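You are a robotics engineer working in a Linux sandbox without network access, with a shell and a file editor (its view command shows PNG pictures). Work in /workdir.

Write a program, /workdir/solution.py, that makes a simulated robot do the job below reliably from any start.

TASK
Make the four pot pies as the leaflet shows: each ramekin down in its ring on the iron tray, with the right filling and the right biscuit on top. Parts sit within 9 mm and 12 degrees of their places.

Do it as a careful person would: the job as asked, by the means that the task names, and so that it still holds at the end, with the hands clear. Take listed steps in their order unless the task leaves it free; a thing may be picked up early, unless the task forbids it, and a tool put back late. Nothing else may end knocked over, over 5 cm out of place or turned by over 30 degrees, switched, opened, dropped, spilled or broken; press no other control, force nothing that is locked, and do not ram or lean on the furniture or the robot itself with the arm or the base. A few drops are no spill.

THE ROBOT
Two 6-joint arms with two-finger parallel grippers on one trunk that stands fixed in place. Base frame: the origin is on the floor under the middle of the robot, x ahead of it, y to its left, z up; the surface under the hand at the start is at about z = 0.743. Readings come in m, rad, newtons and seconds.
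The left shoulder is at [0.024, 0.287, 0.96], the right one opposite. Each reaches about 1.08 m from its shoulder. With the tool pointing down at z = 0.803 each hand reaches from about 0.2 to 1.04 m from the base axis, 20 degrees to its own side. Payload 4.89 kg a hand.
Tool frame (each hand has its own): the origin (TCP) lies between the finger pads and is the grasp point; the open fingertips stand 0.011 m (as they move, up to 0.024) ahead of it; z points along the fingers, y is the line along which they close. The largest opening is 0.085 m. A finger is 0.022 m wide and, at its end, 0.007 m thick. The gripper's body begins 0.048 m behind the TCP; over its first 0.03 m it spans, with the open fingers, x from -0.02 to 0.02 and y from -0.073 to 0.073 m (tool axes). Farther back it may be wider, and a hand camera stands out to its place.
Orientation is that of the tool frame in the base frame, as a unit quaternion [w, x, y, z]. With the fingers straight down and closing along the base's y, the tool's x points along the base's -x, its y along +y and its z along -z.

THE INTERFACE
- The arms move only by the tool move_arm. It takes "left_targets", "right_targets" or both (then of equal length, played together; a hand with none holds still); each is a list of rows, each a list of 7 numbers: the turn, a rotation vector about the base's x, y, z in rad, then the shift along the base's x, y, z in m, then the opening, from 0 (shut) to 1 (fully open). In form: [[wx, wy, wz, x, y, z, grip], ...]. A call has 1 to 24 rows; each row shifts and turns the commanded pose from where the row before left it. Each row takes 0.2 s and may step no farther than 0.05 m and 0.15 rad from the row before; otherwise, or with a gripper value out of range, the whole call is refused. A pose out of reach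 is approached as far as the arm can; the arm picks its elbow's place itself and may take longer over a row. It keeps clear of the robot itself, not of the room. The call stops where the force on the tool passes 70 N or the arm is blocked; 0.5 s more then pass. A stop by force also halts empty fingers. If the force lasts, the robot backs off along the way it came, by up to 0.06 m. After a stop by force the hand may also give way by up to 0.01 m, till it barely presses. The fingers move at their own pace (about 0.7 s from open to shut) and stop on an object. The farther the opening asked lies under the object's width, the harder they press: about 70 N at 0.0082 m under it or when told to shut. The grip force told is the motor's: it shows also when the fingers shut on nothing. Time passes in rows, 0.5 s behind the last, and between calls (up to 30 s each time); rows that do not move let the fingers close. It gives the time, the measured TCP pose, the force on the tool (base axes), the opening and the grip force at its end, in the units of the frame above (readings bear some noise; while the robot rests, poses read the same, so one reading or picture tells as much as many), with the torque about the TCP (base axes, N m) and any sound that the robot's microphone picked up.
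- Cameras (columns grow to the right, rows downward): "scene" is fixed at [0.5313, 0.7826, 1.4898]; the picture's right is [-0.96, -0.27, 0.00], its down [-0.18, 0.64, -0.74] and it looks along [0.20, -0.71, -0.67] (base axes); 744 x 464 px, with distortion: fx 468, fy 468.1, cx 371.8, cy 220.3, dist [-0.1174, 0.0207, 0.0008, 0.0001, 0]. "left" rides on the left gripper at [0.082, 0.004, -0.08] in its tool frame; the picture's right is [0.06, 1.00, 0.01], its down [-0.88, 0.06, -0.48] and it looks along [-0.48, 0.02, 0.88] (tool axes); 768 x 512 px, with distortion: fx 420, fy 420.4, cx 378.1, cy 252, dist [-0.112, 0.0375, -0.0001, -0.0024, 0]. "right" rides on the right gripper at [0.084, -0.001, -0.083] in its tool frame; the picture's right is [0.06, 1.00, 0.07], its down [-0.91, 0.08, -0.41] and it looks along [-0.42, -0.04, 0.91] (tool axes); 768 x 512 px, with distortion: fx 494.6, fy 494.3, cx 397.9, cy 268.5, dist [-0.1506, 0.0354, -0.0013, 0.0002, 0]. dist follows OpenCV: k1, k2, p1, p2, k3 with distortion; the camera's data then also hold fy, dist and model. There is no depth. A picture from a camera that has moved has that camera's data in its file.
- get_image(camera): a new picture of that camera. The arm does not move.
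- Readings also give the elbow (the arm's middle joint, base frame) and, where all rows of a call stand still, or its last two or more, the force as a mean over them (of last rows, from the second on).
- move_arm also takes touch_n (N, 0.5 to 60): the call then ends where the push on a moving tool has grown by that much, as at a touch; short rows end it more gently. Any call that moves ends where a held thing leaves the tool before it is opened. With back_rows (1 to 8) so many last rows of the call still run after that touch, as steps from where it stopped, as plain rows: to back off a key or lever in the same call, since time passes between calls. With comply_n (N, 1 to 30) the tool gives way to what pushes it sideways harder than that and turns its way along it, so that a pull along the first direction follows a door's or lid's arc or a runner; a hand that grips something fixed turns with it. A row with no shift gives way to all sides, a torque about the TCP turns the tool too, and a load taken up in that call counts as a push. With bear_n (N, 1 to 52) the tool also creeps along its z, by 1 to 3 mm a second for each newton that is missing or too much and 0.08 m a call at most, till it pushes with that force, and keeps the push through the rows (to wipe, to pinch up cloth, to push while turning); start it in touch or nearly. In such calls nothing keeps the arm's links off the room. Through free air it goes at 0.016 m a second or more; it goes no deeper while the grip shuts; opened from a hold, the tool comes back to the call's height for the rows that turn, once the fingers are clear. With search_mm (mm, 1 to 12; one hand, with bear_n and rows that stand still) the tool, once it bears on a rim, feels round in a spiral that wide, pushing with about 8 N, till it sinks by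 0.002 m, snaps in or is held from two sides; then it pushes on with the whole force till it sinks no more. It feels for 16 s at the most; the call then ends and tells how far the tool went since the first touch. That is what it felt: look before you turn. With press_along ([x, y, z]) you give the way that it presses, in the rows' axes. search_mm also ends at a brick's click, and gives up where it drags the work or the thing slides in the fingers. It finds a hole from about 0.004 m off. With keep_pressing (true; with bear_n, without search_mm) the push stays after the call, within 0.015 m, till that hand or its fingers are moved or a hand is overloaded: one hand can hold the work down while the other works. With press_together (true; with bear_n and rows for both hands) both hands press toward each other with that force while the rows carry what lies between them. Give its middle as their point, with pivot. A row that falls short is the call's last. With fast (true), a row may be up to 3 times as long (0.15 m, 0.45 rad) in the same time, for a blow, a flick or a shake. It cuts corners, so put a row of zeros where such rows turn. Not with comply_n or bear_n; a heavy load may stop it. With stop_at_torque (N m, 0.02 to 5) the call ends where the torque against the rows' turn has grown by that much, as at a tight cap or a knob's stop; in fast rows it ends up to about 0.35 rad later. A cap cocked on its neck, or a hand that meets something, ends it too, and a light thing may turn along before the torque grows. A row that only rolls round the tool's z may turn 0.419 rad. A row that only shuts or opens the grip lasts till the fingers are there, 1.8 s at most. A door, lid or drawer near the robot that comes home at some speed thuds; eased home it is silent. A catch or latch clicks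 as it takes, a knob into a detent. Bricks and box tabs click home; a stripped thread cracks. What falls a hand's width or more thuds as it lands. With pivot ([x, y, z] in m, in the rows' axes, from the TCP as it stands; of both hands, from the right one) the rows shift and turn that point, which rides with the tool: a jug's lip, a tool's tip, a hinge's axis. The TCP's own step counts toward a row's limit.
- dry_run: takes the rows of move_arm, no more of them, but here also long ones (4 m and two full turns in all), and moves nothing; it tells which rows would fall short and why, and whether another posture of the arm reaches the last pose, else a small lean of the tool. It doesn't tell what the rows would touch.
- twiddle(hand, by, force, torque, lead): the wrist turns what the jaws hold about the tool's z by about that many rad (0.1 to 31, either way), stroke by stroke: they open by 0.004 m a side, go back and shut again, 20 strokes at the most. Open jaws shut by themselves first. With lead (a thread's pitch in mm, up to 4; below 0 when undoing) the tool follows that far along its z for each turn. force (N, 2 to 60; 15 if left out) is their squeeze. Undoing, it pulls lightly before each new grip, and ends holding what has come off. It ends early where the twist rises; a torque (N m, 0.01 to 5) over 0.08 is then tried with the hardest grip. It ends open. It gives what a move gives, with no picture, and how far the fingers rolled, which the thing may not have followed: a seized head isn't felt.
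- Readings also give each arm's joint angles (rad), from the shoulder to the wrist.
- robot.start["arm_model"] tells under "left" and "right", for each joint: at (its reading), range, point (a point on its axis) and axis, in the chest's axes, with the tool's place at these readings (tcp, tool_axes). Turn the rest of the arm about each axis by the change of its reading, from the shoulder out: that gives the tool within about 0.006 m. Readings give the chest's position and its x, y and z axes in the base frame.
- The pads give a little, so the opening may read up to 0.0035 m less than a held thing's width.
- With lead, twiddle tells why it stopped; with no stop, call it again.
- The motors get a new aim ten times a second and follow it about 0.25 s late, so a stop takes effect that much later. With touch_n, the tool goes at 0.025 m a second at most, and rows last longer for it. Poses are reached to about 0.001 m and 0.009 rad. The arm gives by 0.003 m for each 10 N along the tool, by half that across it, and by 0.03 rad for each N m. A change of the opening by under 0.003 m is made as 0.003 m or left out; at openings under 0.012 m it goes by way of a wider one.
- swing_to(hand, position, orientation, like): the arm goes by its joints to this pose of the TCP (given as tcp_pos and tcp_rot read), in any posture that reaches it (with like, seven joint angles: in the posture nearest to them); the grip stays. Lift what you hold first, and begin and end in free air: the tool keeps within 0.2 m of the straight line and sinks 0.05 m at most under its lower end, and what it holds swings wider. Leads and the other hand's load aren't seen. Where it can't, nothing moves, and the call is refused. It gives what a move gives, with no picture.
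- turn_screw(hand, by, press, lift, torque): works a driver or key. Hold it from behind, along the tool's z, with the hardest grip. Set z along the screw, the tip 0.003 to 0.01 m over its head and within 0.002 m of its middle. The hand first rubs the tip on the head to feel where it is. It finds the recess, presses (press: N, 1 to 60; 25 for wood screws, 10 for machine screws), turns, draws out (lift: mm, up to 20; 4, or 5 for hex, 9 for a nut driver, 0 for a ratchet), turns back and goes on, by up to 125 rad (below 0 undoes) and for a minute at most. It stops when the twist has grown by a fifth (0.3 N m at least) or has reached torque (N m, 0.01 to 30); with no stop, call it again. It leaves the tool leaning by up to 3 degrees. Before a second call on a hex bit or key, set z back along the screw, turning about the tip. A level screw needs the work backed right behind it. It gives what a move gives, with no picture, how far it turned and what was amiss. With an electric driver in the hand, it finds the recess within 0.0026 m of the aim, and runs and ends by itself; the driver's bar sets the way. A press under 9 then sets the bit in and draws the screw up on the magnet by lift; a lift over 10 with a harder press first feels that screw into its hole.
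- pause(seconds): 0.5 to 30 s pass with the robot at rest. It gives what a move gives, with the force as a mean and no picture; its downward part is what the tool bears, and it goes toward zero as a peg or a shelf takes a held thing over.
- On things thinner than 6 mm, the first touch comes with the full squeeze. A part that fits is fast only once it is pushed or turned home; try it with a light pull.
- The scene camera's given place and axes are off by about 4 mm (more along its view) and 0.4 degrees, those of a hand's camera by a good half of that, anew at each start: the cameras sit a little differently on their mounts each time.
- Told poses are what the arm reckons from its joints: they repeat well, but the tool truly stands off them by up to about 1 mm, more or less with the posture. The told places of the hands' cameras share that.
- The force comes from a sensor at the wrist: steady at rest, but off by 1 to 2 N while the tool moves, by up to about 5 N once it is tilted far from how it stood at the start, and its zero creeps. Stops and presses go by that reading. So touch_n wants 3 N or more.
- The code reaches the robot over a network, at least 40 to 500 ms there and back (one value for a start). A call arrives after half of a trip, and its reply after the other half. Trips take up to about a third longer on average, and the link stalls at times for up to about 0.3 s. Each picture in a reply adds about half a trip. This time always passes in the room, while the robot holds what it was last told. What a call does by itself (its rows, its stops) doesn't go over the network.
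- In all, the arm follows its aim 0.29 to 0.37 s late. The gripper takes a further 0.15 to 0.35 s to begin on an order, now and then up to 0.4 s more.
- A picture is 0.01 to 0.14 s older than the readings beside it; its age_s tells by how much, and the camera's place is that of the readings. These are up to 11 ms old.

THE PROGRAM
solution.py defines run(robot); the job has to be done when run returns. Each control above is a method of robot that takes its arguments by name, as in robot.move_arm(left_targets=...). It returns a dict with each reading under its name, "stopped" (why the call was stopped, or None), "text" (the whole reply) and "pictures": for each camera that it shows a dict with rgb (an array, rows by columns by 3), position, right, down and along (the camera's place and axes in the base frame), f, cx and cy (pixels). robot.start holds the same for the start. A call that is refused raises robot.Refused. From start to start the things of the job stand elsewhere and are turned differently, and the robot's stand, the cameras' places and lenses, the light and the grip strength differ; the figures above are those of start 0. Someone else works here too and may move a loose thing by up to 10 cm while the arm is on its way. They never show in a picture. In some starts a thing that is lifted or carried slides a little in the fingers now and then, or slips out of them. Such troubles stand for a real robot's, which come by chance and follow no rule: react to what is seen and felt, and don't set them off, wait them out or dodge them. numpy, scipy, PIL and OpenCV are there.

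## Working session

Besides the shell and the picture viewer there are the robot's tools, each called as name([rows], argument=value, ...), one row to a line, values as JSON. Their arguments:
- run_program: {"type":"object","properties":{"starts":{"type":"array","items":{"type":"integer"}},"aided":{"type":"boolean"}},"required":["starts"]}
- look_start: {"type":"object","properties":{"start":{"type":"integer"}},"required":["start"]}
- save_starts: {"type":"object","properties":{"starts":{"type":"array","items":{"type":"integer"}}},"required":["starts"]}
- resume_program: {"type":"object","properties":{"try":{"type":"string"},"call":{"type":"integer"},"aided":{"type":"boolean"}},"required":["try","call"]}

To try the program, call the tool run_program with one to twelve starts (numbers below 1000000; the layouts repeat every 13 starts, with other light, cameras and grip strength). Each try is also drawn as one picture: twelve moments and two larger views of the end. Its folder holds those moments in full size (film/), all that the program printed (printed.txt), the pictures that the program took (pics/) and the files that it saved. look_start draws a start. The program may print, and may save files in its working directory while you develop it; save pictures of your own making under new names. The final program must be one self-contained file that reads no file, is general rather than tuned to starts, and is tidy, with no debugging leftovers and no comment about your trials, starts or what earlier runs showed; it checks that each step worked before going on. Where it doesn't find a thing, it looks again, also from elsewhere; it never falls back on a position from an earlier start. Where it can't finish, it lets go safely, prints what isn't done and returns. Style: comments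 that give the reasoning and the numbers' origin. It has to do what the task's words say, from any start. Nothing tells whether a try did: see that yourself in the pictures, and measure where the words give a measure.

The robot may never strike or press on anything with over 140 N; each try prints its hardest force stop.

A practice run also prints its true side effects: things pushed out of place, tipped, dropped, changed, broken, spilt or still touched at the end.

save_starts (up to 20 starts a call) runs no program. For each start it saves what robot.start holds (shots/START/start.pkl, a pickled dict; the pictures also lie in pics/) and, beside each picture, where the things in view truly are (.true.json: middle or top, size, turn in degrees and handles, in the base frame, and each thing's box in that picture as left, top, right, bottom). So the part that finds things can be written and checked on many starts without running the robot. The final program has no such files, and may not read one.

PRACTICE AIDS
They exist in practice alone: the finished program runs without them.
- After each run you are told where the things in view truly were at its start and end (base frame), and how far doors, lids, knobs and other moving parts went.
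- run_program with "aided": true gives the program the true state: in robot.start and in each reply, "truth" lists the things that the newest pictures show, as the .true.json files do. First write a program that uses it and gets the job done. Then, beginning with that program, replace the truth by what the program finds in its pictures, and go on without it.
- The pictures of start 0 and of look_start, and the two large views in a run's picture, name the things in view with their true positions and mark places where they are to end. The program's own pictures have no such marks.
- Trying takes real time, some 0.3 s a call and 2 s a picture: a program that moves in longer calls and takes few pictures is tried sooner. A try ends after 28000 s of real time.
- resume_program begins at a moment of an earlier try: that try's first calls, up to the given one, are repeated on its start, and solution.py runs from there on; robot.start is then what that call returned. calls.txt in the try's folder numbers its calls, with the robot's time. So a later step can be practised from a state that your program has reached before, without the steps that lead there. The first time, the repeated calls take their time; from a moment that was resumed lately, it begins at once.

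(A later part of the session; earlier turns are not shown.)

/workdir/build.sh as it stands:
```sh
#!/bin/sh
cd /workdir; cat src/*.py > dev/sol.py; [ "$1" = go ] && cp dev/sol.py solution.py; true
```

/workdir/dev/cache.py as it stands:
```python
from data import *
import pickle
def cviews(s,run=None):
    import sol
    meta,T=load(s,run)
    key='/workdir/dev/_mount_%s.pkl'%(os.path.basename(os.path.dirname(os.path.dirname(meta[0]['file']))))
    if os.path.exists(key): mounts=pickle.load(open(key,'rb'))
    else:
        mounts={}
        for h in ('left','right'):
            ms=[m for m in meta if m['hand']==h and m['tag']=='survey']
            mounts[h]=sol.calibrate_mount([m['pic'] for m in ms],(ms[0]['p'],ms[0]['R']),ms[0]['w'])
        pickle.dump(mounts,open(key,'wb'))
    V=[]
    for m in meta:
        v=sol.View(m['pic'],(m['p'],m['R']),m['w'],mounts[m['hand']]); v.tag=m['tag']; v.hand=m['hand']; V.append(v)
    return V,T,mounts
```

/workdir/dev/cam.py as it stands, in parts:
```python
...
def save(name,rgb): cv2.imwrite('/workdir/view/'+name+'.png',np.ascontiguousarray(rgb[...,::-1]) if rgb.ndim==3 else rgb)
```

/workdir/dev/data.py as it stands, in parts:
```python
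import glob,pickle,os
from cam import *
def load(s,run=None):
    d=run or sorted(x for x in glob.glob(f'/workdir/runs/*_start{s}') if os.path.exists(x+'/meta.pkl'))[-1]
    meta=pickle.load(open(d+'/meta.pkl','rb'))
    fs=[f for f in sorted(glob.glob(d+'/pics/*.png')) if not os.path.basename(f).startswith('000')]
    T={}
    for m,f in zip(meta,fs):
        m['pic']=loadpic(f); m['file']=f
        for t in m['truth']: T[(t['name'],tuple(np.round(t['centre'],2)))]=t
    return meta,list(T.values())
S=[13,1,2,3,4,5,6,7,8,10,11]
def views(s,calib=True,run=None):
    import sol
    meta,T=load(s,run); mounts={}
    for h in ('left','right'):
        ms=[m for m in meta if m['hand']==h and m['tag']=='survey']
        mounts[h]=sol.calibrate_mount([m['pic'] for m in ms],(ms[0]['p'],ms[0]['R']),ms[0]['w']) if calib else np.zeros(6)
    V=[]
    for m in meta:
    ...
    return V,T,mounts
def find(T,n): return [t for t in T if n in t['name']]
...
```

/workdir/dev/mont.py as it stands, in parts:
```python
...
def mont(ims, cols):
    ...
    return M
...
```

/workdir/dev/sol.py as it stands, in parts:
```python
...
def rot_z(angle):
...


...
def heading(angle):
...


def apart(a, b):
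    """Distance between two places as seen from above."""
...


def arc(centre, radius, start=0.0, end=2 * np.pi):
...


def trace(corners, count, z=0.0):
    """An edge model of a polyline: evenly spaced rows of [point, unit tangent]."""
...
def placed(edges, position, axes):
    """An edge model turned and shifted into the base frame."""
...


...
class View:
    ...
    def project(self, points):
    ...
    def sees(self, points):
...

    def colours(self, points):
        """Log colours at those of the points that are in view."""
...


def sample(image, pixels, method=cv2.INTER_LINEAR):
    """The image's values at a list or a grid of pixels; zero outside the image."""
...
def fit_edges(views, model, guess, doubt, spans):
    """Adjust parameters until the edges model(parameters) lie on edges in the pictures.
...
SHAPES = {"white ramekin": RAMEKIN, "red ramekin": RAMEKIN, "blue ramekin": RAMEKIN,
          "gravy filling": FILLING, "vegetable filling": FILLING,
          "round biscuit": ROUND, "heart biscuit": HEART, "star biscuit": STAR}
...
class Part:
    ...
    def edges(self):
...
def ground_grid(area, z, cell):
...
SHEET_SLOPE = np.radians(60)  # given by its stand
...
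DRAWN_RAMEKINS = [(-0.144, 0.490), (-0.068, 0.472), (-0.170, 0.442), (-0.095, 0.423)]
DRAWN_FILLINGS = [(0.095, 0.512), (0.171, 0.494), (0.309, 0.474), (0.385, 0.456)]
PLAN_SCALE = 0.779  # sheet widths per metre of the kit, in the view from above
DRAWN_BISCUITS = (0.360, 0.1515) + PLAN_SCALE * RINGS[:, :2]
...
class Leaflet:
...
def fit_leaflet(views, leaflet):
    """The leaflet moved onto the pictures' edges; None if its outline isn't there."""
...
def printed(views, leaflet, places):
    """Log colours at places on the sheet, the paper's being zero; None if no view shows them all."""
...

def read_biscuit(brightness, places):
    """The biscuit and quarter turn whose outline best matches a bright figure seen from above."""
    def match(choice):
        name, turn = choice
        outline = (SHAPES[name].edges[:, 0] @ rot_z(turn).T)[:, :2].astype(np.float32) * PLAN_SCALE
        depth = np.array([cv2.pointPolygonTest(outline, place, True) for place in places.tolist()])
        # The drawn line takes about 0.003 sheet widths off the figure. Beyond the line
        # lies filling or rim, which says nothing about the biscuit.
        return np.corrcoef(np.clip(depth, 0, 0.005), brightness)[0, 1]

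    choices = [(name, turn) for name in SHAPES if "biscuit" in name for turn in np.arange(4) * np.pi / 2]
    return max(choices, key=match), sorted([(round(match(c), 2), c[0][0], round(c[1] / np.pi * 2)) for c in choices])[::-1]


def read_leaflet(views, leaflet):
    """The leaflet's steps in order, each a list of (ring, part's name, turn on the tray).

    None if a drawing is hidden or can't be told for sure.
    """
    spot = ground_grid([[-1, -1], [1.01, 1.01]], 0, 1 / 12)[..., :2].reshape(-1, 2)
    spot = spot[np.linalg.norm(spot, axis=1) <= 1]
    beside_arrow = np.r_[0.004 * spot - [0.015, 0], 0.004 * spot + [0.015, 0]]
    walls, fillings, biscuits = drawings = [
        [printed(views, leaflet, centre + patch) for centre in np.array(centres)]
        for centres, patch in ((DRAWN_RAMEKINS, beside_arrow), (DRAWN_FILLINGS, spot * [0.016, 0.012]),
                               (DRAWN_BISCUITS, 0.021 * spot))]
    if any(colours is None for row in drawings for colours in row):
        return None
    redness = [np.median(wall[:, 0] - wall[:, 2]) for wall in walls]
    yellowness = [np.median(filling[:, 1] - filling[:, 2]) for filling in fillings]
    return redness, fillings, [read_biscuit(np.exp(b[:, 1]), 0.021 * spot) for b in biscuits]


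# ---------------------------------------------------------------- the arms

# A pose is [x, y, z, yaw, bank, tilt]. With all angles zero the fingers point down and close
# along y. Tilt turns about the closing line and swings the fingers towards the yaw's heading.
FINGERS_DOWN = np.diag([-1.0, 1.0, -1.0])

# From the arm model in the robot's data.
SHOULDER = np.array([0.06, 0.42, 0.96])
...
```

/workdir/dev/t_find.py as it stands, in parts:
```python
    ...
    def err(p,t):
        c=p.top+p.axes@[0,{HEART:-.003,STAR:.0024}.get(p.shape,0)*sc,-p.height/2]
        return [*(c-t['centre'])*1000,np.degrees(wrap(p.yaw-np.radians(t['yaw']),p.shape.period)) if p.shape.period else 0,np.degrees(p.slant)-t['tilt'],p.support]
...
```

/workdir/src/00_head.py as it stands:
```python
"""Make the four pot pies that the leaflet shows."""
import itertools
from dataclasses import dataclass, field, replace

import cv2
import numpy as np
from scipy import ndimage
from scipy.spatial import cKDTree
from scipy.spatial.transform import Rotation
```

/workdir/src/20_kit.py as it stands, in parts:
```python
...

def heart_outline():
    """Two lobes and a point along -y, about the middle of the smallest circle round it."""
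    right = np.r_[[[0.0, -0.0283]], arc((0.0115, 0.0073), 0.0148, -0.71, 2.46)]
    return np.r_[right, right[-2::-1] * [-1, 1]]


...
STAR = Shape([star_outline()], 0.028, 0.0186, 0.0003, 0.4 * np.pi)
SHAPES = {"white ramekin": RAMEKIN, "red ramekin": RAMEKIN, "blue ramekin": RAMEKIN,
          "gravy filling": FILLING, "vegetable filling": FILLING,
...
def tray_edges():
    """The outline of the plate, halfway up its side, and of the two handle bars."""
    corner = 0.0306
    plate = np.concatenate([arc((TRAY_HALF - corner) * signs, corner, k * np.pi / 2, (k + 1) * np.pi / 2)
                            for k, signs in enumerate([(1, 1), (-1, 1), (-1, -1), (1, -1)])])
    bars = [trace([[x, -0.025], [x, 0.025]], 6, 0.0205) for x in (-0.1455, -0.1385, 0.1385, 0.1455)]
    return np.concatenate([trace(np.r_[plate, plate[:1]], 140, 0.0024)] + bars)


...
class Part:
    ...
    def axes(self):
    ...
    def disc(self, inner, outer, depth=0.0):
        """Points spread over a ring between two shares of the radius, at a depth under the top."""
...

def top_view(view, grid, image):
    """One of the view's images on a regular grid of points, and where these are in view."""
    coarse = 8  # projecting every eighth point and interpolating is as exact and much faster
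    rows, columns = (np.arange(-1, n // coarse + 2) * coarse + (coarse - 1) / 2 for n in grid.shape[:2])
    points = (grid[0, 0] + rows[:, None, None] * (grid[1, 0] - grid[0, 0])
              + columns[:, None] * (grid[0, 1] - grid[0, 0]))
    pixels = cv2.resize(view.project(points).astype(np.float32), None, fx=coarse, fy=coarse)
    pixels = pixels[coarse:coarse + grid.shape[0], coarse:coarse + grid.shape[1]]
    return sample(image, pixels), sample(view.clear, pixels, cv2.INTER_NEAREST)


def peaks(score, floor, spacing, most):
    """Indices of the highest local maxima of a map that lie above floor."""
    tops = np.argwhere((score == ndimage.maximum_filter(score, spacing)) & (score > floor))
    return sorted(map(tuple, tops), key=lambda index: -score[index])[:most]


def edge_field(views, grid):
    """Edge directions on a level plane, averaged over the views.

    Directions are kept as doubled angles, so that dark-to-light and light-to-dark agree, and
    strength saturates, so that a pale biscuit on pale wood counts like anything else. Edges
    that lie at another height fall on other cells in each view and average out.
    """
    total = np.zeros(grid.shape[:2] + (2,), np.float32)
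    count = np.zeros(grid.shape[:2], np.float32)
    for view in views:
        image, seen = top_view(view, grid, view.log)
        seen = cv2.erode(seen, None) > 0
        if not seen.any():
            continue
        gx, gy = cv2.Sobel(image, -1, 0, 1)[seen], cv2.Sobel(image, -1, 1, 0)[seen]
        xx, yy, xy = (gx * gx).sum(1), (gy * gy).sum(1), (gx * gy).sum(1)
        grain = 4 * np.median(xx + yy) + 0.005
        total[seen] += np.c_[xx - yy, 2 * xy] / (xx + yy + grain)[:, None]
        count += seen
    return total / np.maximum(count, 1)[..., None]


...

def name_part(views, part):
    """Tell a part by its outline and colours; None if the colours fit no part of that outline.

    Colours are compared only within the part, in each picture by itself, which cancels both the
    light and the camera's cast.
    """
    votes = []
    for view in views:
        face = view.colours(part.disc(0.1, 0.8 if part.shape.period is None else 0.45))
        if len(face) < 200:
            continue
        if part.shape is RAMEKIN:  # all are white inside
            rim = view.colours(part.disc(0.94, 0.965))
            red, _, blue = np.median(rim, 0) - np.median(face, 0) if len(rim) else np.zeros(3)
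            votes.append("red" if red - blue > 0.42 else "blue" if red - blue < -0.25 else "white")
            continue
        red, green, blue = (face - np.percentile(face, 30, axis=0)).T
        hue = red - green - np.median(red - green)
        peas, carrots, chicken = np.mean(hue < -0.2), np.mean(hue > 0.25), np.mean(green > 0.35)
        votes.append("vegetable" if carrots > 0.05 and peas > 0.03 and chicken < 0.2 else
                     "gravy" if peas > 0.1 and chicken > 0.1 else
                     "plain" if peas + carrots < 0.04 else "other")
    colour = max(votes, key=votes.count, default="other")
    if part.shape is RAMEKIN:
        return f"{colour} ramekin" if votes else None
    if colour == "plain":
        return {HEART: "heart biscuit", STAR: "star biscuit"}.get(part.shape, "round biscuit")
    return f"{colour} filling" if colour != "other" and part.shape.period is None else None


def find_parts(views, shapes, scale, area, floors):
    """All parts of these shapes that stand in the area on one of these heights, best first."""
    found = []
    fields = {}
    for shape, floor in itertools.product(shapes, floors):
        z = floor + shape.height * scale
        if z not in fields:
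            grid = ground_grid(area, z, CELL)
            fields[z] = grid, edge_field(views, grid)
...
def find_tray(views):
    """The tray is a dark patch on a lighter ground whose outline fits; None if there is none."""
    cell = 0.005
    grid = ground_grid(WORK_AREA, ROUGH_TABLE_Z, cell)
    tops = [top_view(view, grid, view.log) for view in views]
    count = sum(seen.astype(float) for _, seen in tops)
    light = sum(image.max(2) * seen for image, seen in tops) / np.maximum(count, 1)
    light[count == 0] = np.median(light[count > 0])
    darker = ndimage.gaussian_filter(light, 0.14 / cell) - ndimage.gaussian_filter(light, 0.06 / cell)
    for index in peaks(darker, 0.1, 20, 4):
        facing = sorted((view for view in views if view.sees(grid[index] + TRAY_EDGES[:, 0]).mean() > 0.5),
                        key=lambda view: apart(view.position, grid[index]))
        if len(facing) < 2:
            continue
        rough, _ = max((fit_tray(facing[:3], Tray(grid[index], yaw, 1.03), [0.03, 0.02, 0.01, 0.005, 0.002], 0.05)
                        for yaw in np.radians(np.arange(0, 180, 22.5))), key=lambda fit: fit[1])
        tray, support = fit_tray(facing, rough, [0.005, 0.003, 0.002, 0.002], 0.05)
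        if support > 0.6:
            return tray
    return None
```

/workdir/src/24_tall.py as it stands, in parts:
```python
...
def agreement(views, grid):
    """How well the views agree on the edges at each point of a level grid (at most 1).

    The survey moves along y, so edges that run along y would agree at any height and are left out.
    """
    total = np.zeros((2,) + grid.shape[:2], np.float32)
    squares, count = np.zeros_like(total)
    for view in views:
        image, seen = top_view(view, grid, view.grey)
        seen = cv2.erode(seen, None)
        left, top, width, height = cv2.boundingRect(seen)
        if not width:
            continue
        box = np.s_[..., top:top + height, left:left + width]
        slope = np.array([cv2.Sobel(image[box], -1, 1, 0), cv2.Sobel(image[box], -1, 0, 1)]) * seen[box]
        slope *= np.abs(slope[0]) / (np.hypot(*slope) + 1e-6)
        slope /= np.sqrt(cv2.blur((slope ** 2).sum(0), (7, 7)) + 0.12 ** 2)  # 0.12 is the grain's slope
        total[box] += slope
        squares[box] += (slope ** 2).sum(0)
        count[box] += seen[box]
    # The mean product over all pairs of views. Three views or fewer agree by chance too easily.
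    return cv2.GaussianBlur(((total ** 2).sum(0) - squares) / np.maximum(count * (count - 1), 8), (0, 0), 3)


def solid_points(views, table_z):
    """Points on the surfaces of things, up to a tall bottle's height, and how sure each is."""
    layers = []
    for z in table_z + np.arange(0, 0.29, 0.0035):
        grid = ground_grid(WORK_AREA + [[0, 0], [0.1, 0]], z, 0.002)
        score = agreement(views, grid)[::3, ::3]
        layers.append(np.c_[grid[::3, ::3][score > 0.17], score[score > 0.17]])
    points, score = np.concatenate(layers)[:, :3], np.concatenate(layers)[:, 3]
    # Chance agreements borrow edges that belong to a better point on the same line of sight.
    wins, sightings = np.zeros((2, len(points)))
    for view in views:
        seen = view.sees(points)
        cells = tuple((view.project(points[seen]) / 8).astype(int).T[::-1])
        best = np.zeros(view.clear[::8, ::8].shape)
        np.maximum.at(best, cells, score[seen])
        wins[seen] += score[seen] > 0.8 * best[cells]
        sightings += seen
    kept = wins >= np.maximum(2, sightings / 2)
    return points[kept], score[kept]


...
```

View /workdir/view/a.png

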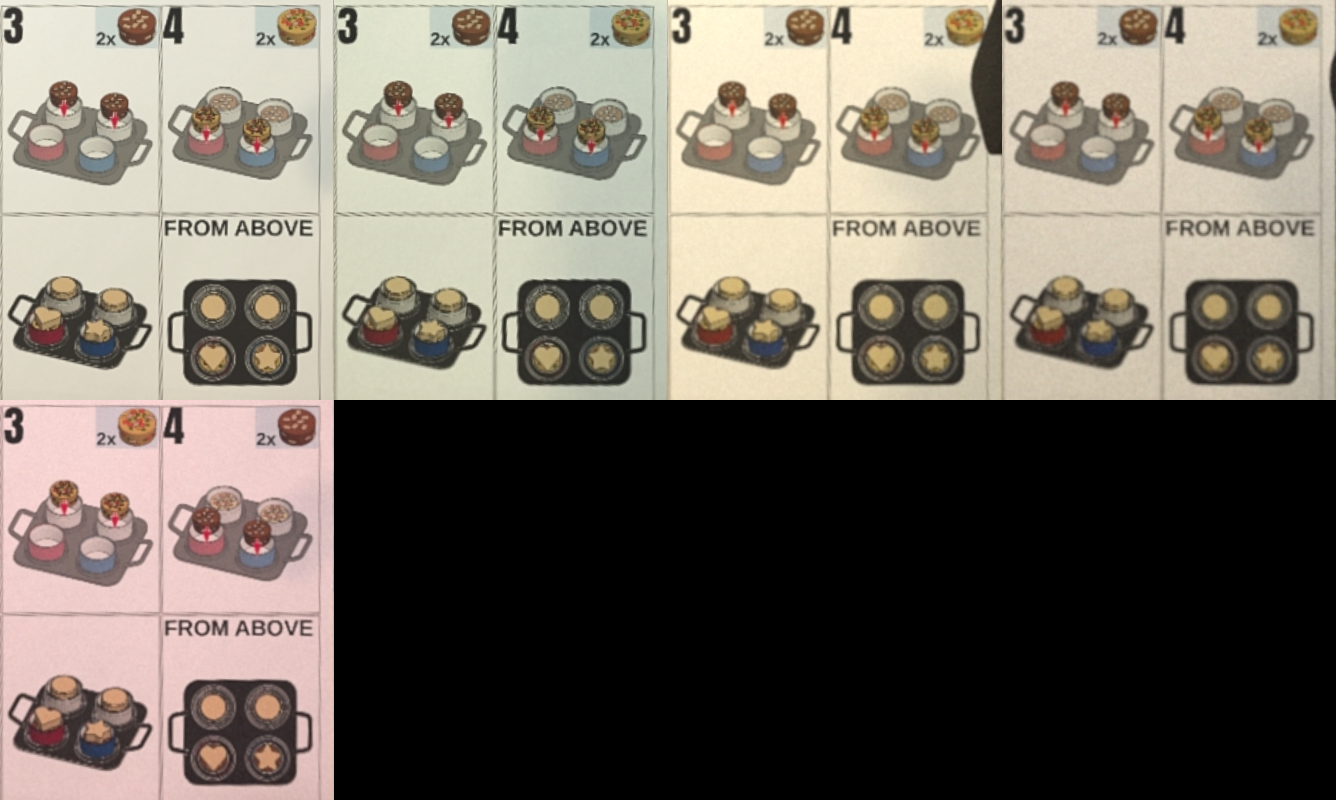

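```bash
cd /workdir; python - <<'EOF'
p='/workdir/src/26_leaflet.py'; s=open(p).read()
s=s[:s.index('def read_biscuit')]+'''def read_biscuit(brightness, places):
    """The biscuit and quarter turn whose outline best matches a bright figure seen from above."""
    def match(choice):
        name, turn = choice
        outline = (PLAN_SCALE * SHAPES[name].edges[:, 0] @ rot_z(turn).T)[:, :2].astype(np.float32)
        depth = [cv2.pointPolygonTest(outline, place, True) for place in places.tolist()]
        # The black line round the figure takes about 0.003 sheet widths off it.
        return np.corrcoef(np.clip(depth, 0.001, 0.005), brightness)[0, 1]

    return max(((name, turn) for name in SHAPES if "biscuit" in name for turn in np.arange(4) * np.pi / 2),
               key=match)


def read_leaflet(views, leaflet):
    """The leaflet's steps in order, each a list of (ring, part's name, turn on the tray).

    None if a drawing is hidden or can't be told for sure.
    """
    spot = ground_grid([[-1, -1], [1.01, 1.01]], 0, 1 / 12)[..., :2].reshape(-1, 2)
    spot = spot[np.linalg.norm(spot, axis=1) <= 1]
    beside_arrow = np.r_[0.004 * spot - [0.015, 0], 0.004 * spot + [0.015, 0]]
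    within_rim = 0.021 * spot
    walls, tops, figures = drawings = [
        [printed(views, leaflet, centre + patch) for centre in np.array(centres)]
        for centres, patch in ((DRAWN_RAMEKINS, beside_arrow), (DRAWN_FILLINGS, spot * [0.016, 0.012]),
                               (DRAWN_BISCUITS, within_rim))]
    if any(colours is None for row in drawings for colours in row):
        return None
    # Red stands about 0.55 over blue on the red ramekin, and as much under it on the blue one.
    redness = [np.median(wall @ [1, 0, -1]) for wall in walls]
    # The kit has two fillings of each kind. The vegetable ones print about 0.18 greener.
    greenness = [np.mean(top @ [-1, 2, -1]) for top in tops]
    if np.diff(np.sort(greenness))[1] < 0.06:
        return None
    ramekins = [(ring, "red ramekin" if red > 0.28 else "blue ramekin" if red < -0.22 else "white ramekin", 0.0)
                for ring, red in enumerate(redness)]
    fillings = [(ring, "vegetable filling" if green > np.median(greenness) else "gravy filling", 0.0)
                for ring, green in enumerate(greenness)]
    biscuits = [(ring, *read_biscuit(np.exp(figure[:, 1]), within_rim)) for ring, figure in enumerate(figures)]
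    return [ramekins, fillings[:2], fillings[2:], biscuits[:2], biscuits[2:]]
'''
open(p,'w').write(s)
EOF
./build.sh; cd dev; cat > t_leaf2.py <<'EOF'
from cache import *
from sol import *
for s in S+list(range(14,26)):
    V,T,mo=cviews(s); lf=find(T,'leaflet')
    vs=[v for v in V if v.tag=='leaflet']
    if not vs: continue
    t=lf[0]; yaw=np.radians(t['yaw']+90)
    L=Leaflet(np.array([*t['centre'][:2],t['foot_top_z'][0]+.004])-heading(yaw)*t['size'][1]/2,yaw,SHEET_SLOPE,t['size'][0])
    l=fit_leaflet(vs,L); r=l and read_leaflet(vs,l)
    print(s,r and ' '.join(n[:3]+str(round(a)) for st in r for _,n,a in st))
EOF
python t_leaf2.py; cat t_shape.py | head -60
```

```text
13 whi0 whi0 red0 blu0 veg0 gra0 gra0 veg0 rou0 rou0 hea0 sta0
1 whi0 whi0 red0 blu0 gra0 gra0 veg0 veg0 rou2 rou0 hea0 sta0
2 whi0 whi0 red0 blu0 gra0 veg0 veg0 gra0 rou0 rou2 hea0 sta0
3 whi0 whi0 red0 blu0 veg0 veg0 gra0 gra0 rou2 rou0 hea0 sta0
4 whi0 whi0 red0 blu0 gra0 gra0 veg0 veg0 rou0 rou0 hea0 sta0
5 whi0 whi0 red0 blu0 gra0 gra0 veg0 veg0 rou0 rou0 hea0 sta0
6 whi0 whi0 red0 blu0 gra0 veg0 veg0 gra0 rou2 rou0 hea0 sta0
7 whi0 whi0 red0 blu0 veg0 gra0 gra0 veg0 rou2 rou2 hea0 sta0
8 whi0 whi0 red0 blu0 veg0 veg0 gra0 gra0 rou2 rou2 hea0 sta0
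10 whi0 whi0 red0 blu0 gra0 gra0 veg0 veg0 rou0 rou2 hea0 sta0
11 whi0 whi0 red0 blu0 gra0 gra0 veg0 veg0 rou0 rou0 hea0 sta0
14 whi0 whi0 red0 blu0 gra0 gra0 veg0 veg0 rou2 rou0 hea0 sta0
15 whi0 whi0 red0 blu0 gra0 veg0 veg0 gra0 rou0 rou2 hea0 sta0
16 whi0 whi0 red0 blu0 veg0 veg0 gra0 gra0 rou2 rou2 hea0 sta0
17 whi0 whi0 red0 blu0 gra0 gra0 veg0 veg0 rou0 rou0 hea0 sta0
18 whi0 whi0 red0 blu0 gra0 gra0 veg0 veg0 rou0 rou0 hea0 sta0
19 whi0 whi0 red0 blu0 gra0 veg0 veg0 gra0 rou0 rou2 hea0 sta0
20 whi0 whi0 red0 blu0 veg0 gra0 gra0 veg0 rou2 rou0 hea0 sta0
21 whi0 whi0 red0 blu0 veg0 veg0 gra0 gra0 rou2 rou0 hea0 sta0
23 whi0 whi0 red0 blu0 gra0 gra0 veg0 veg0 rou2 rou0 hea0 sta0
24 whi0 whi0 red0 blu0 gra0 gra0 veg0 veg0 rou2 rou2 hea0 sta0
25 whi0 whi0 red0 blu0 veg0 veg0 gra0 gra0 rou2 rou0 hea0 sta0
from data import *
from sol import *
from mont import mont
def rrect(a,b,r):
    c=np.concatenate([arc((sx*(a-r),sy*(b-r)),r,k*np.pi/2,(k+1)*np.pi/2) for k,(sx,sy) in enumerate([(1,1),(-1,1),(-1,-1),(1,-1)])]); return np.r_[c,c[:1]]
def top(v,c,z,half,res,yaw):
    n=int(round(half/res)); g=np.arange(-n,n+1)*res; U,V=np.meshgrid(g,-g)
    P=np.stack([U,V,0*U],-1)@rot_z(yaw).T+[c[0],c[1],z]
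    return sample(v.rgb,v.project(P))
R={}; ims={}
for s in S:
    V,T,mo=views(s); t=find(T,'tray')[0]; sc=t['size'][0]/0.291; z0=find(T,'board')[0]['foot_top_z'][0]
    g=[*t['centre'][:2],z0+0.004,np.radians(t['yaw'])]
    x,sup,_=fit_edges(V,lambda x:placed(trace(rrect(*x[4:]*sc),160),x[:3],rot_z(x[3])),g+[.11,.104,.025],[.005,.005,.005,.05,.01,.01,.01],[.006,.004,.002,.001])
    R.setdefault('plate',[]).append([*(x[:2]-g[:2])*1000,(x[2]-z0)*1000,np.degrees(x[3]-g[3]),*x[4:]*1000,sup]); pose=x
    Vt=[v for v in V if v.tag=='tray']
    f=lambda x:placed(np.concatenate([trace(arc((a*x[0]*sc,b*x[1]*sc),r*sc),40,x[4]*sc) for a in (-1,1) for b in (-1,1) for r in x[2:4]]),[*pose[:2],z0],rot_z(pose[3]))
    x,sup,_=fit_edges(Vt,f,[.053,.05,.037,.041,.013],[.005]*5,[.002,.002,.001,.001])
    R.setdefault('rings',[]).append([*x*1000,sup])
    for name,rs in [('ramekin',[.0368,.0338]),('gravy',[.0272]),('veg',[.0272]),('round',[.0263])]:
        for t in find(T,name):
            g=[*t['centre'][:2],t['foot_top_z'][1]]
            x,sup,_=fit_edges(V,lambda x:placed(np.concatenate([trace(arc((0,0),r*sc),60) for r in x[3:]]),x[:3],np.eye(3)),g+rs,[.005]*(3+len(rs)),[.002,.001,.001])
            R.setdefault(name,[]).append([*(x[:3]-g)*1000,*x[3:]*1000,sup,t['size'][0]/sc*1000,t['size'][2]/sc*1000])
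    for v in V:
        if 'biscuit' in v.tag:
            t=min(find(T,v.tag),key=lambda t:np.linalg.norm(t['centre']-v.tool[0]))
            ims.setdefault(v.tag,[]).append(top(v,t['centre'],t['foot_top_z'][1],0.035*sc,0.00025*sc,np.radians(t['yaw'])))
for k in R: print(k,np.mean(R[k],0),np.std(R[k],0))
save('a',mont([i for k in ims for i in ims[k][:3]+[np.mean(ims[k],0).astype(np.uint8)]],4))
```

```bash
cd /workdir/dev; cat > t_shape2.py <<'EOF'
from cache import *
from sol import *
from mont import mont
def heart(p):
    tip,cx,cy,r=p
    d=np.hypot(cx,cy+tip); a0=np.arctan2(-tip-cy,-cx)+np.arccos(r/d); a1=np.arccos(-cx/r)
    right=np.r_[[[0,-tip]],arc((cx,cy),r,a0,a1)]
    return np.r_[right,right[-2::-1]*[-1,1]]
def star(p):
    n,c,r=p
    notch=n*heading(0.3*np.pi)[:2]; point=np.r_[[notch],arc((0,c),r,.5,np.pi-.5)]
    return np.concatenate([point@rot_z(.4*np.pi*k)[:2,:2].T for k in range(5)]+[[notch]])
def rnd(p):
    a=np.linspace(0,2*np.pi,161); r=p[0]+p[1]*np.abs(np.cos(10*a)); return np.c_[r*np.cos(a),r*np.sin(a)]
M={'heart':(lambda p:heart([p[0],p[1],.0073,p[2]]),[.0283,.0115,.0148],[0,.003]),'star':(star,[.0163,.025,.003],[0,-.0024]),'round':(rnd,[.0256,.001],[0,0])}
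R={};ims={}
for s in S:
    V,T,mo=cviews(s); sc=find(T,'tray')[0]['size'][0]/0.291
    for v in V:
        if 'biscuit' not in v.tag: continue
        k=v.tag.split()[0]; f,p0,off=M[k]
        t=min(find(T,v.tag),key=lambda t:np.linalg.norm(t['centre']-v.tool[0])); yaw=np.radians(t['yaw'])
        if t['tilt']>2: continue
        g=[*(np.array(t['centre'][:2])+(rot_z(yaw)@[*off,0])[:2]),t['foot_top_z'][1],yaw]
        m=lambda x:placed(trace(f(x[4:])*sc,160),x[:3],rot_z(x[3]))
        x,sup,_=fit_edges([v],m,g+p0,[.005,.005,1e-6,.1]+[.002]*len(p0),[.002,.0015,.001,.001,.001])
        R.setdefault(k,[]).append([*(rot_z(-yaw)@(x[:3]-g[:3]))[:2]*1000,np.degrees(x[3]-yaw),*x[4:]*1000,sup,*np.array(t['size'])/sc*1000])
        G=ground_grid([[-.036,-.036],[.036,.036]],0,.00024)[:300,:300]*sc
        im=sample(v.rgb,v.project(G@rot_z(x[3]).T+x[:3]))
        for q in trace(f(x[4:]),80)[:,0]: im[int(round((q[0]+.036)/.00024)),int(round((q[1]+.036)/.00024))]=[255,0,0]
        ims.setdefault(k,[]).append(im)
for k in R: print(k,np.mean(R[k],0),np.std(R[k],0))
save('a',mont([i for k in ims for i in ims[k][:4]],4))
EOF
python t_shape2.py
```

```text
round [-0.39 -0.21  0.96 26.29 -0.76  0.95 53.62 53.62 18.55] [1.14 0.79 2.85 0.65 0.55 0.03 0.27 0.27 0.35]
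star [-0.13 -0.57 -0.22 16.3  22.46  3.99  0.96 53.92 51.18 18.56] [0.91 0.82 0.32 0.05 0.07 0.05 0.02 0.22 0.32 0.37]
heart [ 0.05  0.66 -0.05 28.55 12.03 14.09  0.99 53.09 50.95 18.51] [0.7  0.73 0.32 0.16 0.05 0.04 0.01 0.3  0.25 0.34]
```

View /workdir/view/a.png

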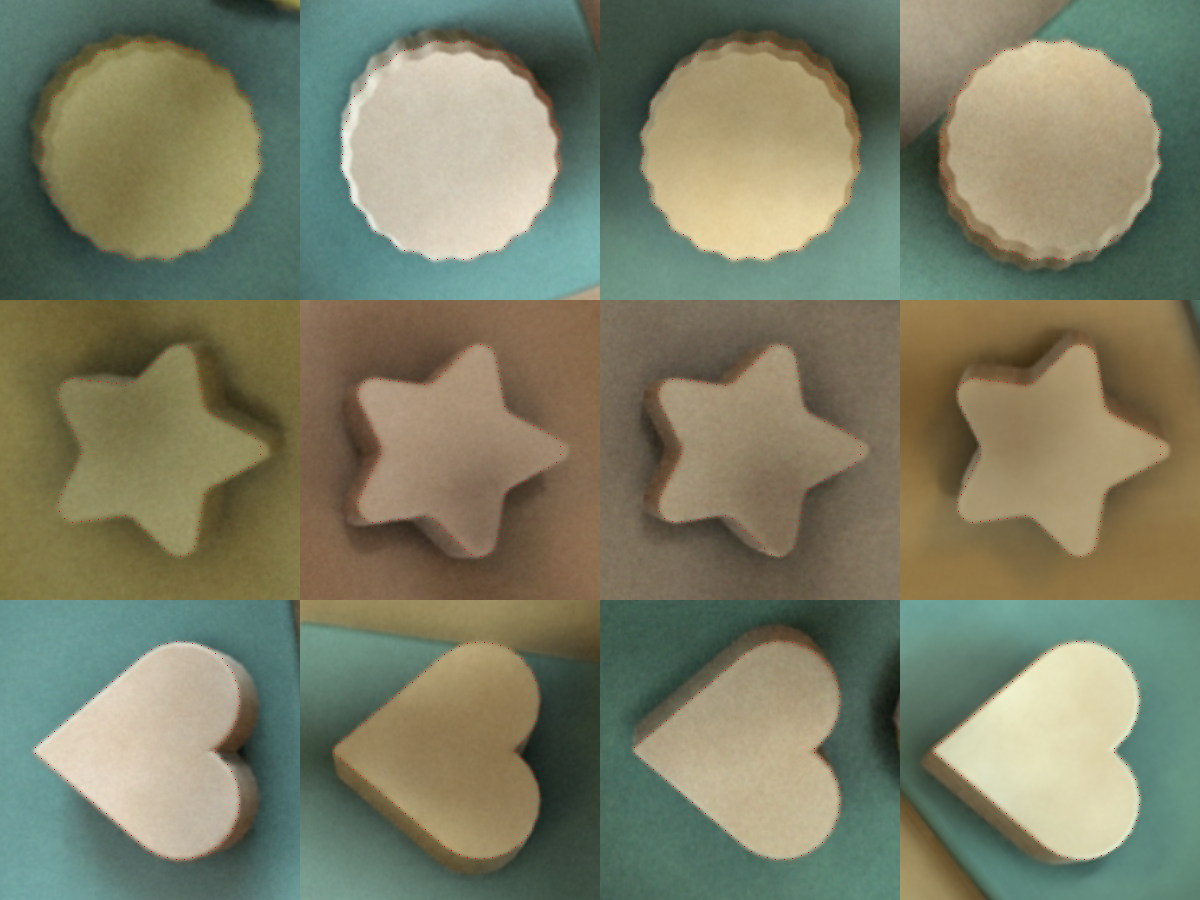

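```bash
cd /workdir/dev; cat > t_shape3.py <<'EOF'
from cache import *
from sol import *
R=[]
for s in S:
    V,T,mo=cviews(s); sc=find(T,'tray')[0]['size'][0]/0.291
    for v in V:
      for t in find(T,'round'):
        g=[*t['centre'][:2],t['foot_top_z'][1]]
        if v.tag not in SHAPES or apart(v.position,g)>.13 or not v.sees(g+trace(arc((0,0),.028),20)[:,0]).all(): continue
        m=lambda x:placed(np.r_[trace(arc((0,0),x[3]*sc),70),trace(arc((0,0),x[4]*sc),70,-x[5])],x[:3],np.eye(3))
        x,sup,_=fit_edges([v],m,g+[.0249,.0261,.002],[.005,.005,1e-6]+[.002]*3,[.0015,.001,.001,.001])
        R.append([*(x[:2]-g[:2])*1000,*x[3:]*1000,sup])
print(np.array(R)); print(np.median(R,0))
EOF
python t_shape3.py
```

```text
[[-0.04  0.45 24.78 26.6   3.21  0.89]
 [ 0.11 -0.13 24.91 26.68  3.79  0.89]
 [ 0.24  0.36 25.09 25.11  0.08  0.86]
 [ 0.24  0.35 24.93 26.7   3.92  0.86]
 [ 0.29  1.64 24.79 24.81  0.07  0.96]
 [ 0.14  1.   24.9  26.68  4.11  0.89]
 [-0.21 -0.42 25.01 26.82  4.17  0.91]
 [ 0.68 -0.6  24.85 26.74  3.15  0.96]
 [-1.54 -0.41 25.03 25.04  0.15  0.93]
 [-1.55 -0.54 24.92 24.93  0.07  0.91]
 [ 0.28  1.2  25.   26.88  4.2   0.94]
 [ 0.06  0.69 24.95 26.73  3.43  0.96]
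 [-0.79  0.06 24.95 24.99  0.14  0.85]
 [-1.36 -0.19 24.87 24.88  0.07  0.94]
 [ 0.46  0.62 25.2  25.27  0.31  0.81]
 [ 0.59  0.52 24.86 26.73  4.32  0.92]
 [ 0.6  -1.32 25.   26.76  3.89  0.95]
 [ 0.38 -0.7  24.98 26.74  3.1   0.99]
 [ 0.13 -1.37 24.95 24.96  0.06  0.95]
 [-0.   -0.13 24.93 26.72  3.63  0.92]
 [ 0.44 -0.3  24.78 26.66  3.51  0.9 ]
 [-0.38 -0.1  24.9  26.68  3.19  0.98]
 [-1.    0.11 24.79 24.8   0.05  0.99]]
[ 0.13 -0.1  24.93 26.68  3.19  0.92]
```

```bash
cd /workdir; python - <<'EOF'
p='/workdir/src/20_kit.py'; s=open(p).read()
a=s.index('def heart_outline'); b=s.index('SHAPES = {')
s=s[:a]+'''def circle(radius):
    return arc((0, 0), radius)


def heart_outline():
    """Two lobes and a point along -y, about the middle of the smallest circle round it."""
    right = np.r_[[[0.0, -0.0285]], arc((0.012, 0.0073), 0.0141, -0.705, 2.59)]
    return np.r_[right, right[-2::-1] * [-1, 1]]


def star_outline():
    """Five rounded points, one of them along +y."""
    notch = 0.0163 * heading(0.3 * np.pi)[:2]
    point = np.r_[[notch], arc((0.0, 0.0225), 0.004, 0.5, np.pi - 0.5)]
    return np.concatenate([point @ rot_z(0.4 * np.pi * k)[:2, :2].T for k in range(5)] + [[notch]])


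class Grip(NamedTuple):
    """A way to hold a part, in the part's own axes."""
    line: float  # heading of the line along which the fingers close
    middle: tuple  # between the pads
    width: float
    cant: float = 0.0  # lean of the gripped faces


class Shape:
    """What all parts of one sort have in common."""

    def __init__(self, outlines, radius, height, grips, period=None):
        """outlines are the edges seen from above, each with its depth under the top; period is
        the turn after which the part looks the same again, None if it is round."""
        self.edges = np.concatenate([trace(outline, 70, -depth) for outline, depth in outlines])
        self.radius, self.height, self.grips, self.period = radius, height, grips, period


# A ramekin is nearly as wide as the open hand, so it is held by its wall, which tapers by 4 degrees.
RAMEKIN = Shape([(circle(0.0369), 0.0006), (circle(0.0338), 0.0006)], 0.0371, 0.0413,
                [Grip(0, (0.0348, 0), 0.003, 0.07)])
FILLING = Shape([(circle(0.02725), 0.0013)], 0.0275, 0.0273, [Grip(0, (0, 0), 0.055)])
ROUND = Shape([(circle(0.0249), 0), (circle(0.0267), 0.0037)], 0.0268, 0.0186, [Grip(0, (0, 0), 0.0533)])
# Each of these grips has one pad on a straight side or on two points, so the biscuit can't swivel.
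HEART = Shape([(heart_outline(), 0)], 0.0285, 0.0186,
              [Grip(-0.705, (-0.005, 0.0014), 0.0473), Grip(0.705, (0.005, 0.0014), 0.0473),
               Grip(np.pi / 2, (0, -0.0036), 0.0505)], 2 * np.pi)
STAR = Shape([(star_outline(), 0)], 0.028, 0.0186, [Grip(np.pi / 2, (0, 0.003), 0.049)], 0.4 * np.pi)
'''+s[b:]
a=s.index('def name_part'); b=s.index('def find_parts')
s=s[:a]+'''def name_in(view, part):
    """Tell a part by its outline and colours; None if the colours fit no part of that outline.

    Colours are compared only within the picture, which cancels both the light and the camera's
    cast. Each limit lies about halfway between what the sorts of parts measure.
    """
    points = part.disc(0.1, 0.45 if part.shape.period else 0.8)
    points = points[view.sees(points)]
    if len(points) < 200:
        return None
    face = view.colours(points)
    lightness = np.median(face[:, 0]) - np.percentile(view.log[::8, ::8, 0], 85)
    if part.shape is RAMEKIN:  # all are white inside, unlike the tray's rings of the same size
        rim = view.colours(part.disc(0.94, 0.965))
        if lightness < -1.0 or not len(rim):
            return None
        redness = (np.median(rim, 0) - np.median(face, 0)) @ [1, 0, -1]
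        return "red ramekin" if redness > 0.42 else "blue ramekin" if redness < -0.25 else "white ramekin"
    ramp = np.c_[points[:, :2] - part.top[:2], np.ones(len(points))]
    red, green, _ = (face - ramp @ np.linalg.lstsq(ramp, face, rcond=None)[0]).T  # without shadows
    pale, usual, carrot = np.percentile(red - green, [4, 50, 94])
    dark, middle, light = np.percentile(green, [10, 50, 90])
    if part.shape is FILLING:
        return ("vegetable filling" if carrot - usual > 0.24 else
                "gravy filling" if light - middle > 0.17 and usual - pale > 0.05 else None)
    plain = light - dark < 0.16 and carrot - pale < 0.08 and lightness > -0.5
    return next(name for name in SHAPES if SHAPES[name] is part.shape) if plain else None


def name_part(views, part):
    votes = [name_in(view, part) for view in views]
    return max(votes, key=votes.count)


'''+s[b:]
a=s.index('def top_view'); b=s.index('def peaks')
s=s[:a]+'''def top_views(views, grid, grey=False):
    """Each picture as it looks on a level grid: the block of cells that it reaches, its log
    colours there, and which of those cells are in view."""
    coarse = 8  # projecting every eighth point and interpolating is as exact and much faster
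    rows, columns = (np.arange(0, n, coarse) + (coarse - 1) / 2 for n in grid.shape[:2])
    points = (grid[0, 0] + rows[:, None, None] * (grid[1, 0] - grid[0, 0])
              + columns[:, None] * (grid[0, 1] - grid[0, 0]))
    for view in views:
        left, top, width, height = cv2.boundingRect(view.sees(points).astype(np.uint8))
        if width:
            pixels = view.project(points[top:top + height, left:left + width]).astype(np.float32)
            block = np.s_[top * coarse:(top + height) * coarse, left * coarse:(left + width) * coarse]
            height, width = grid[block].shape[:2]
            pixels = cv2.resize(pixels, None, fx=coarse, fy=coarse)[:height, :width]
            seen = sample(view.clear, pixels, cv2.INTER_NEAREST)
            seen = cv2.erode(seen, np.ones((coarse + 1, coarse + 1)), borderValue=0)
            yield block, sample(view.grey if grey else view.log, pixels), seen


'''+s[b:]
s=s.replace('''    for view in views:
        image, seen = top_view(view, grid, view.log)
        seen = cv2.erode(seen, None) > 0
        if not seen.any():
            continue
        gx, gy = cv2.Sobel(image, -1, 0, 1)[seen], cv2.Sobel(image, -1, 1, 0)[seen]
        xx, yy, xy = (gx * gx).sum(1), (gy * gy).sum(1), (gx * gy).sum(1)
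        grain = 4 * np.median(xx + yy) + 0.005
        total[seen] += np.c_[xx - yy, 2 * xy] / (xx + yy + grain)[:, None]
        count += seen
''','''    for block, image, seen in top_views(views, grid):
        gx, gy = cv2.Sobel(image, -1, 0, 1), cv2.Sobel(image, -1, 1, 0)
        xx, yy, xy = (np.einsum("ijk,ijk->ij", *pair) for pair in ((gx, gx), (gy, gy), (gx, gy)))
        grain = 4 * np.median((xx + yy)[::3, ::3]) + 0.005
        total[block] += np.dstack([xx - yy, 2 * xy]) * (seen / (xx + yy + grain))[..., None]
        count[block] += seen
''')
s=s.replace('''    tops = [top_view(view, grid, view.log) for view in views]
    count = sum(seen.astype(float) for _, seen in tops)
    light = sum(image.max(2) * seen for image, seen in tops) / np.maximum(count, 1)
''','''    light, count = np.zeros((2,) + grid.shape[:2])
    for block, image, seen in top_views(views, grid):
        light[block] += image.max(2) * seen
        count[block] += seen
    light /= np.maximum(count, 1)
''')
s=s.replace('''            seen = sample(view.clear, pixels, cv2.INTER_NEAREST)
            seen = cv2.erode(seen, np.ones((coarse + 1, coarse + 1)), borderValue=0)
''','''            seen = np.zeros((height, width), np.uint8)
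            inner = np.s_[coarse // 2:-coarse // 2, coarse // 2:-coarse // 2]  # between projected points
            seen[inner] = sample(view.clear, pixels, cv2.INTER_NEAREST)[inner]
''')
s=s.replace("140, 0.0024)]","140, 0.0015)]")
open(p,'w').write(s)
p='/workdir/src/24_tall.py'; s=open(p).read()
a=s.index('    total = np.zeros((2,)'); b=s.index('def solid_points')
s=s[:a]+'''    total_x, total_y, squares, count = np.zeros((4,) + grid.shape[:2], np.float32)
    for block, image, seen in top_views(views, grid, grey=True):
        gx, gy = cv2.Sobel(image, -1, 0, 1) * seen, cv2.Sobel(image, -1, 1, 0) * seen
        # Every edge that stands out from the grain, whose slope is about 0.12, counts alike.
        strength = np.abs(gy) / np.sqrt(cv2.blur(gy ** 2, (7, 7)) + 0.12 ** 2)
        gain = strength / (cv2.magnitude(gx, gy) + 1e-6)
        total_x[block] += gain * gx
        total_y[block] += gain * gy
        squares[block] += strength ** 2
        count[block] += seen
    # The mean product over all pairs of views. Three views or fewer agree by chance too easily.
    products = (total_x ** 2 + total_y ** 2 - squares) / np.maximum(count * (count - 1), 8)
    return cv2.GaussianBlur(products, (0, 0), 3)


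'''+s[b:]
open(p,'w').write(s)
p='/workdir/src/00_head.py'; s=open(p).read()
s=s.replace("replace\n","replace\nfrom typing import NamedTuple\n")
open(p,'w').write(s)
p='/workdir/dev/t_find.py'; s=open(p).read()
s=s.replace("from data import","from cache import").replace("=views(s)","=cviews(s)")
s=s.replace("c=p.top+p.axes@[0,{HEART:-.003,STAR:.0024}.get(p.shape,0)*sc,-p.height/2]","c=p.top+rot_z(np.radians(t['yaw']))@[0,{HEART:-.0036,STAR:.0027}.get(p.shape,0)*sc,0]-p.axes[:,2]*p.height/2")
open(p,'w').write(s)
EOF
./build.sh; cd dev; (python t_find.py > /tmp/o1 2>&1 & python t_find.py 14 15 16 17 18 19 20 21 22 23 24 25 > /tmp/o2 2>&1; wait); cat /tmp/o1 /tmp/o2
```

```text
13 tray [-1.3 -0.3  2. ] 0.7 0.9929 n 12 minsup 0.82 t 0.2 9.4
   HOVER EXTRA gravy filling [0.942, -0.306, 0.771] 0.92
   HOVER MISS round biscuit []
1 tray [-1.2 -0.1  2.5] 0.2 0.9958 n 12 minsup 0.74 t 0.2 9.2
2 tray [-1.5  0.2  6.1] 0.4 0.9872 n 12 minsup 0.76 t 0.2 9.1
3 tray [-0.6 -0.5  1.3] 0.3 0.9986 n 12 minsup 0.82 t 0.2 8.5
   HOVER EXTRA gravy filling [0.73, -0.185, 0.765] 0.66
4 tray [-0.4 -0.7  0.3] -0.3 0.9995 n 12 minsup 0.78 t 0.2 8.6
5 tray [-0.3 -0.1  2.5] 0.5 0.9953 n 12 minsup 0.81 t 0.2 8.8
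6 tray [ 0.6 -1.7  2.7] -0.1 0.9948 n 12 minsup 0.76 t 0.2 8.8
7 tray [0.7 0.4 2.6] -0.2 0.9978 n 12 minsup 0.87 t 0.3 9.3
8 tray [ 0.5 -1.3  1. ] 0.1 0.9987 n 13 minsup 0.66 t 0.2 9.3
   EXTRA round biscuit [0.684, 0.254, 0.754] 0.66
10 tray [ 1.4  0.4 -0.1] -0.3 1.0013 n 14 minsup 0.66 t 0.2 8.9
   EXTRA round biscuit [0.871, 0.387, 0.758] 0.68
   EXTRA round biscuit [0.783, 0.534, 0.746] 0.66
   HOVER EXTRA gravy filling [0.858, -0.028, 0.772] 0.69
11 tray [ 0.3  0.3 -0.1] -0.0 0.9982 n 12 minsup 0.8 t 0.2 9.1
H blue ramekin       [-0.3 -0.2  0.5  0.   0.5] sd [0.6 0.5 0.8 0.  0.2] max [1.5 0.7 2.1 0.  0.7] sup 0.98
H gravy filling      [0.3 0.2 0.1 0.  2.6] sd [0.8 0.7 2.1 0.  0.6] max [1.9 1.6 4.3 0.  3.4] sup 0.93
H heart biscuit      [-0.6 -0.3  0.8 -0.   0.6] sd [0.6 0.6 0.9 0.4 0.4] max [1.6 1.4 3.1 0.6 1.3] sup 0.99
H red ramekin        [-0.5  0.   0.8  0.   0.4] sd [0.7 0.6 0.9 0.  0.3] max [2.1 1.  2.4 0.  1.1] sup 0.96
H round biscuit      [-0.4 -0.   1.   0.   1.2] sd [0.9 0.7 1.4 0.  0.6] max [2.3 1.5 3.5 0.  2.2] sup 0.89
H star biscuit       [-1.1  0.   1.3 -0.3  0.6] sd [0.8 0.6 1.1 0.4 1.6] max [2.8 1.2 3.5 1.1 4.4] sup 0.91
H vegetable filling  [-0.3 -0.   0.4  0.   1.4] sd [0.7 0.8 1.5 0.  0.6] max [1.8 1.5 3.1 0.  2.3] sup 0.96
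H white ramekin      [ 0.1 -0.7  0.1  0.   1.3] sd [0.8 0.5 1.1 0.  1.3] max [1.8 1.3 2.8 0.  5.1] sup 0.81
blue ramekin         [ 0.  -0.4 -0.5  0.   0.8] sd [1.  0.8 1.  0.  0.4] max [2.  1.9 2.1 0.  1.7] sup 0.78
gravy filling        [ 0.1 -0.   0.   0.   1.1] sd [0.9 1.  1.  0.  0.8] max [1.9 2.3 2.5 0.  3.3] sup 0.81
heart biscuit        [-0.1 -0.5 -0.8  0.1  1. ] sd [0.9 0.9 1.  0.4 0.7] max [2.4 2.2 2.7 0.7 2.4] sup 0.87
red ramekin          [-0.1 -0.1 -0.1  0.   0.9] sd [1.1 0.7 1.2 0.  0.9] max [2.6 1.6 2.4 0.  3.7] sup 0.76
round biscuit        [-0.1 -0.3 -0.2  0.   1. ] sd [0.8 0.9 1.1 0.  0.7] max [2.2 1.7 2.7 0.  2.6] sup 0.74
star biscuit         [-0.2 -0.4 -1.8 -0.3  0.3] sd [1.2 0.7 0.8 0.3 0.9] max [2.6 1.4 2.9 1.  2.3] sup 0.96
vegetable filling    [-0.1 -0.2 -0.4  0.   0.8] sd [1.  0.9 1.  0.  0.6] max [2.7 1.8 3.  0.  2.5] sup 0.84
white ramekin        [-0.1 -0.8  0.   0.   0.8] sd [0.8 0.9 1.7 0.  1. ] max [1.4 2.  5.6 0.  4.5] sup 0.76
14 tray [-3.2 -0.2  0.4] 0.1 0.9965 n 11 minsup 0.66 t 0.3 12.5
   MISS blue ramekin [0.923, 0.351, 0.759]
   MISS star biscuit [0.793, -0.468, 0.747]
   EXTRA white ramekin [0.921, 0.349, 0.778] 0.71
15 tray [-0.2 -0.7 -2.3] 0.4 1.0006 n 12 minsup 0.76 t 0.3 11.8
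16 tray [-0.3 -0.3  0.3] 0.2 0.9982 n 12 minsup 0.78 t 0.3 11.4
17 tray [-0.8  0.5 -1.2] -0.2 0.9997 n 13 minsup 0.67 t 0.3 11.0
   EXTRA round biscuit [0.778, 0.505, 0.753] 0.67
18 tray [-0.7  0.6 -0.6] 0.5 0.9977 n 13 minsup 0.66 t 0.3 11.7
   EXTRA round biscuit [0.76, 0.448, 0.745] 0.66
19 tray [-0.1 -1.3 -0.5] -0.0 0.997 n 12 minsup 0.68 t 0.3 11.7
20 tray [-0.3  0.4 -0.6] -0.3 0.9996 n 12 minsup 0.74 t 0.3 12.0
21 tray [ 0.1 -0.9 -0.8] 0.2 0.9986 n 12 minsup 0.9 t 0.3 12.4
   MISS blue ramekin [0.833, 0.216, 0.753]
   EXTRA white ramekin [0.833, 0.216, 0.772] 0.91
22 tray [0.3 0.1 2.1] 0.2 0.9961 n 12 minsup 0.81 t 0.3 11.7
23 tray [ 0.9  0.6 -0.1] -0.3 0.9981 n 12 minsup 0.76 t 0.3 11.9
   MISS blue ramekin [0.784, 0.529, 0.753]
   EXTRA white ramekin [0.783, 0.528, 0.774] 0.78
24 tray [ 1.2  0.3 -2.4] -0.0 1.0013 n 12 minsup 0.8 t 0.3 12.2
25 tray [-1.2  0.9 -0.1] 0.1 0.9962 n 12 minsup 0.85 t 0.3 12.8
blue ramekin         [-0.3  0.1 -1.1  0.   0.8] sd [0.8 0.8 1.  0.  0.7] max [1.6 1.2 2.4 0.  2.5] sup 0.86
gravy filling        [ 0.2  0.1 -1.3  0.   2.2] sd [0.8 1.1 1.8 0.  2. ] max [2.2 2.1 5.4 0.  9.4] sup 0.78
heart biscuit        [ 0.   0.  -2.4  0.1  1.9] sd [0.7 1.  1.8 0.5 2. ] max [1.6 1.9 4.6 1.3 8. ] sup 0.79
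red ramekin          [-0.3  0.1 -1.5  0.   1.5] sd [0.9 1.1 1.3 0.  1. ] max [2.3 1.8 5.1 0.  4.1] sup 0.72
round biscuit        [ 0.1 -0.3 -1.9  0.   1.9] sd [0.6 1.  1.8 0.  1.3] max [1.3 2.5 5.8 0.  5.8] sup 0.66
star biscuit         [ 0.  -0.3 -3.1 -0.2  0.4] sd [0.6 1.  1.8 0.4 0.8] max [1.4 2.3 5.7 1.  1.9] sup 0.78
vegetable filling    [ 0.  -0.2 -2.1  0.   1.2] sd [0.7 0.9 1.9 0.  1.3] max [1.6 2.  5.8 0.  5.1] sup 0.77
white ramekin        [-0.3 -0.3 -1.5  0.   0.6] sd [1.2 0.9 1.  0.  0.4] max [3.4 2.1 3.2 0.  1.5] sup 0.76
```

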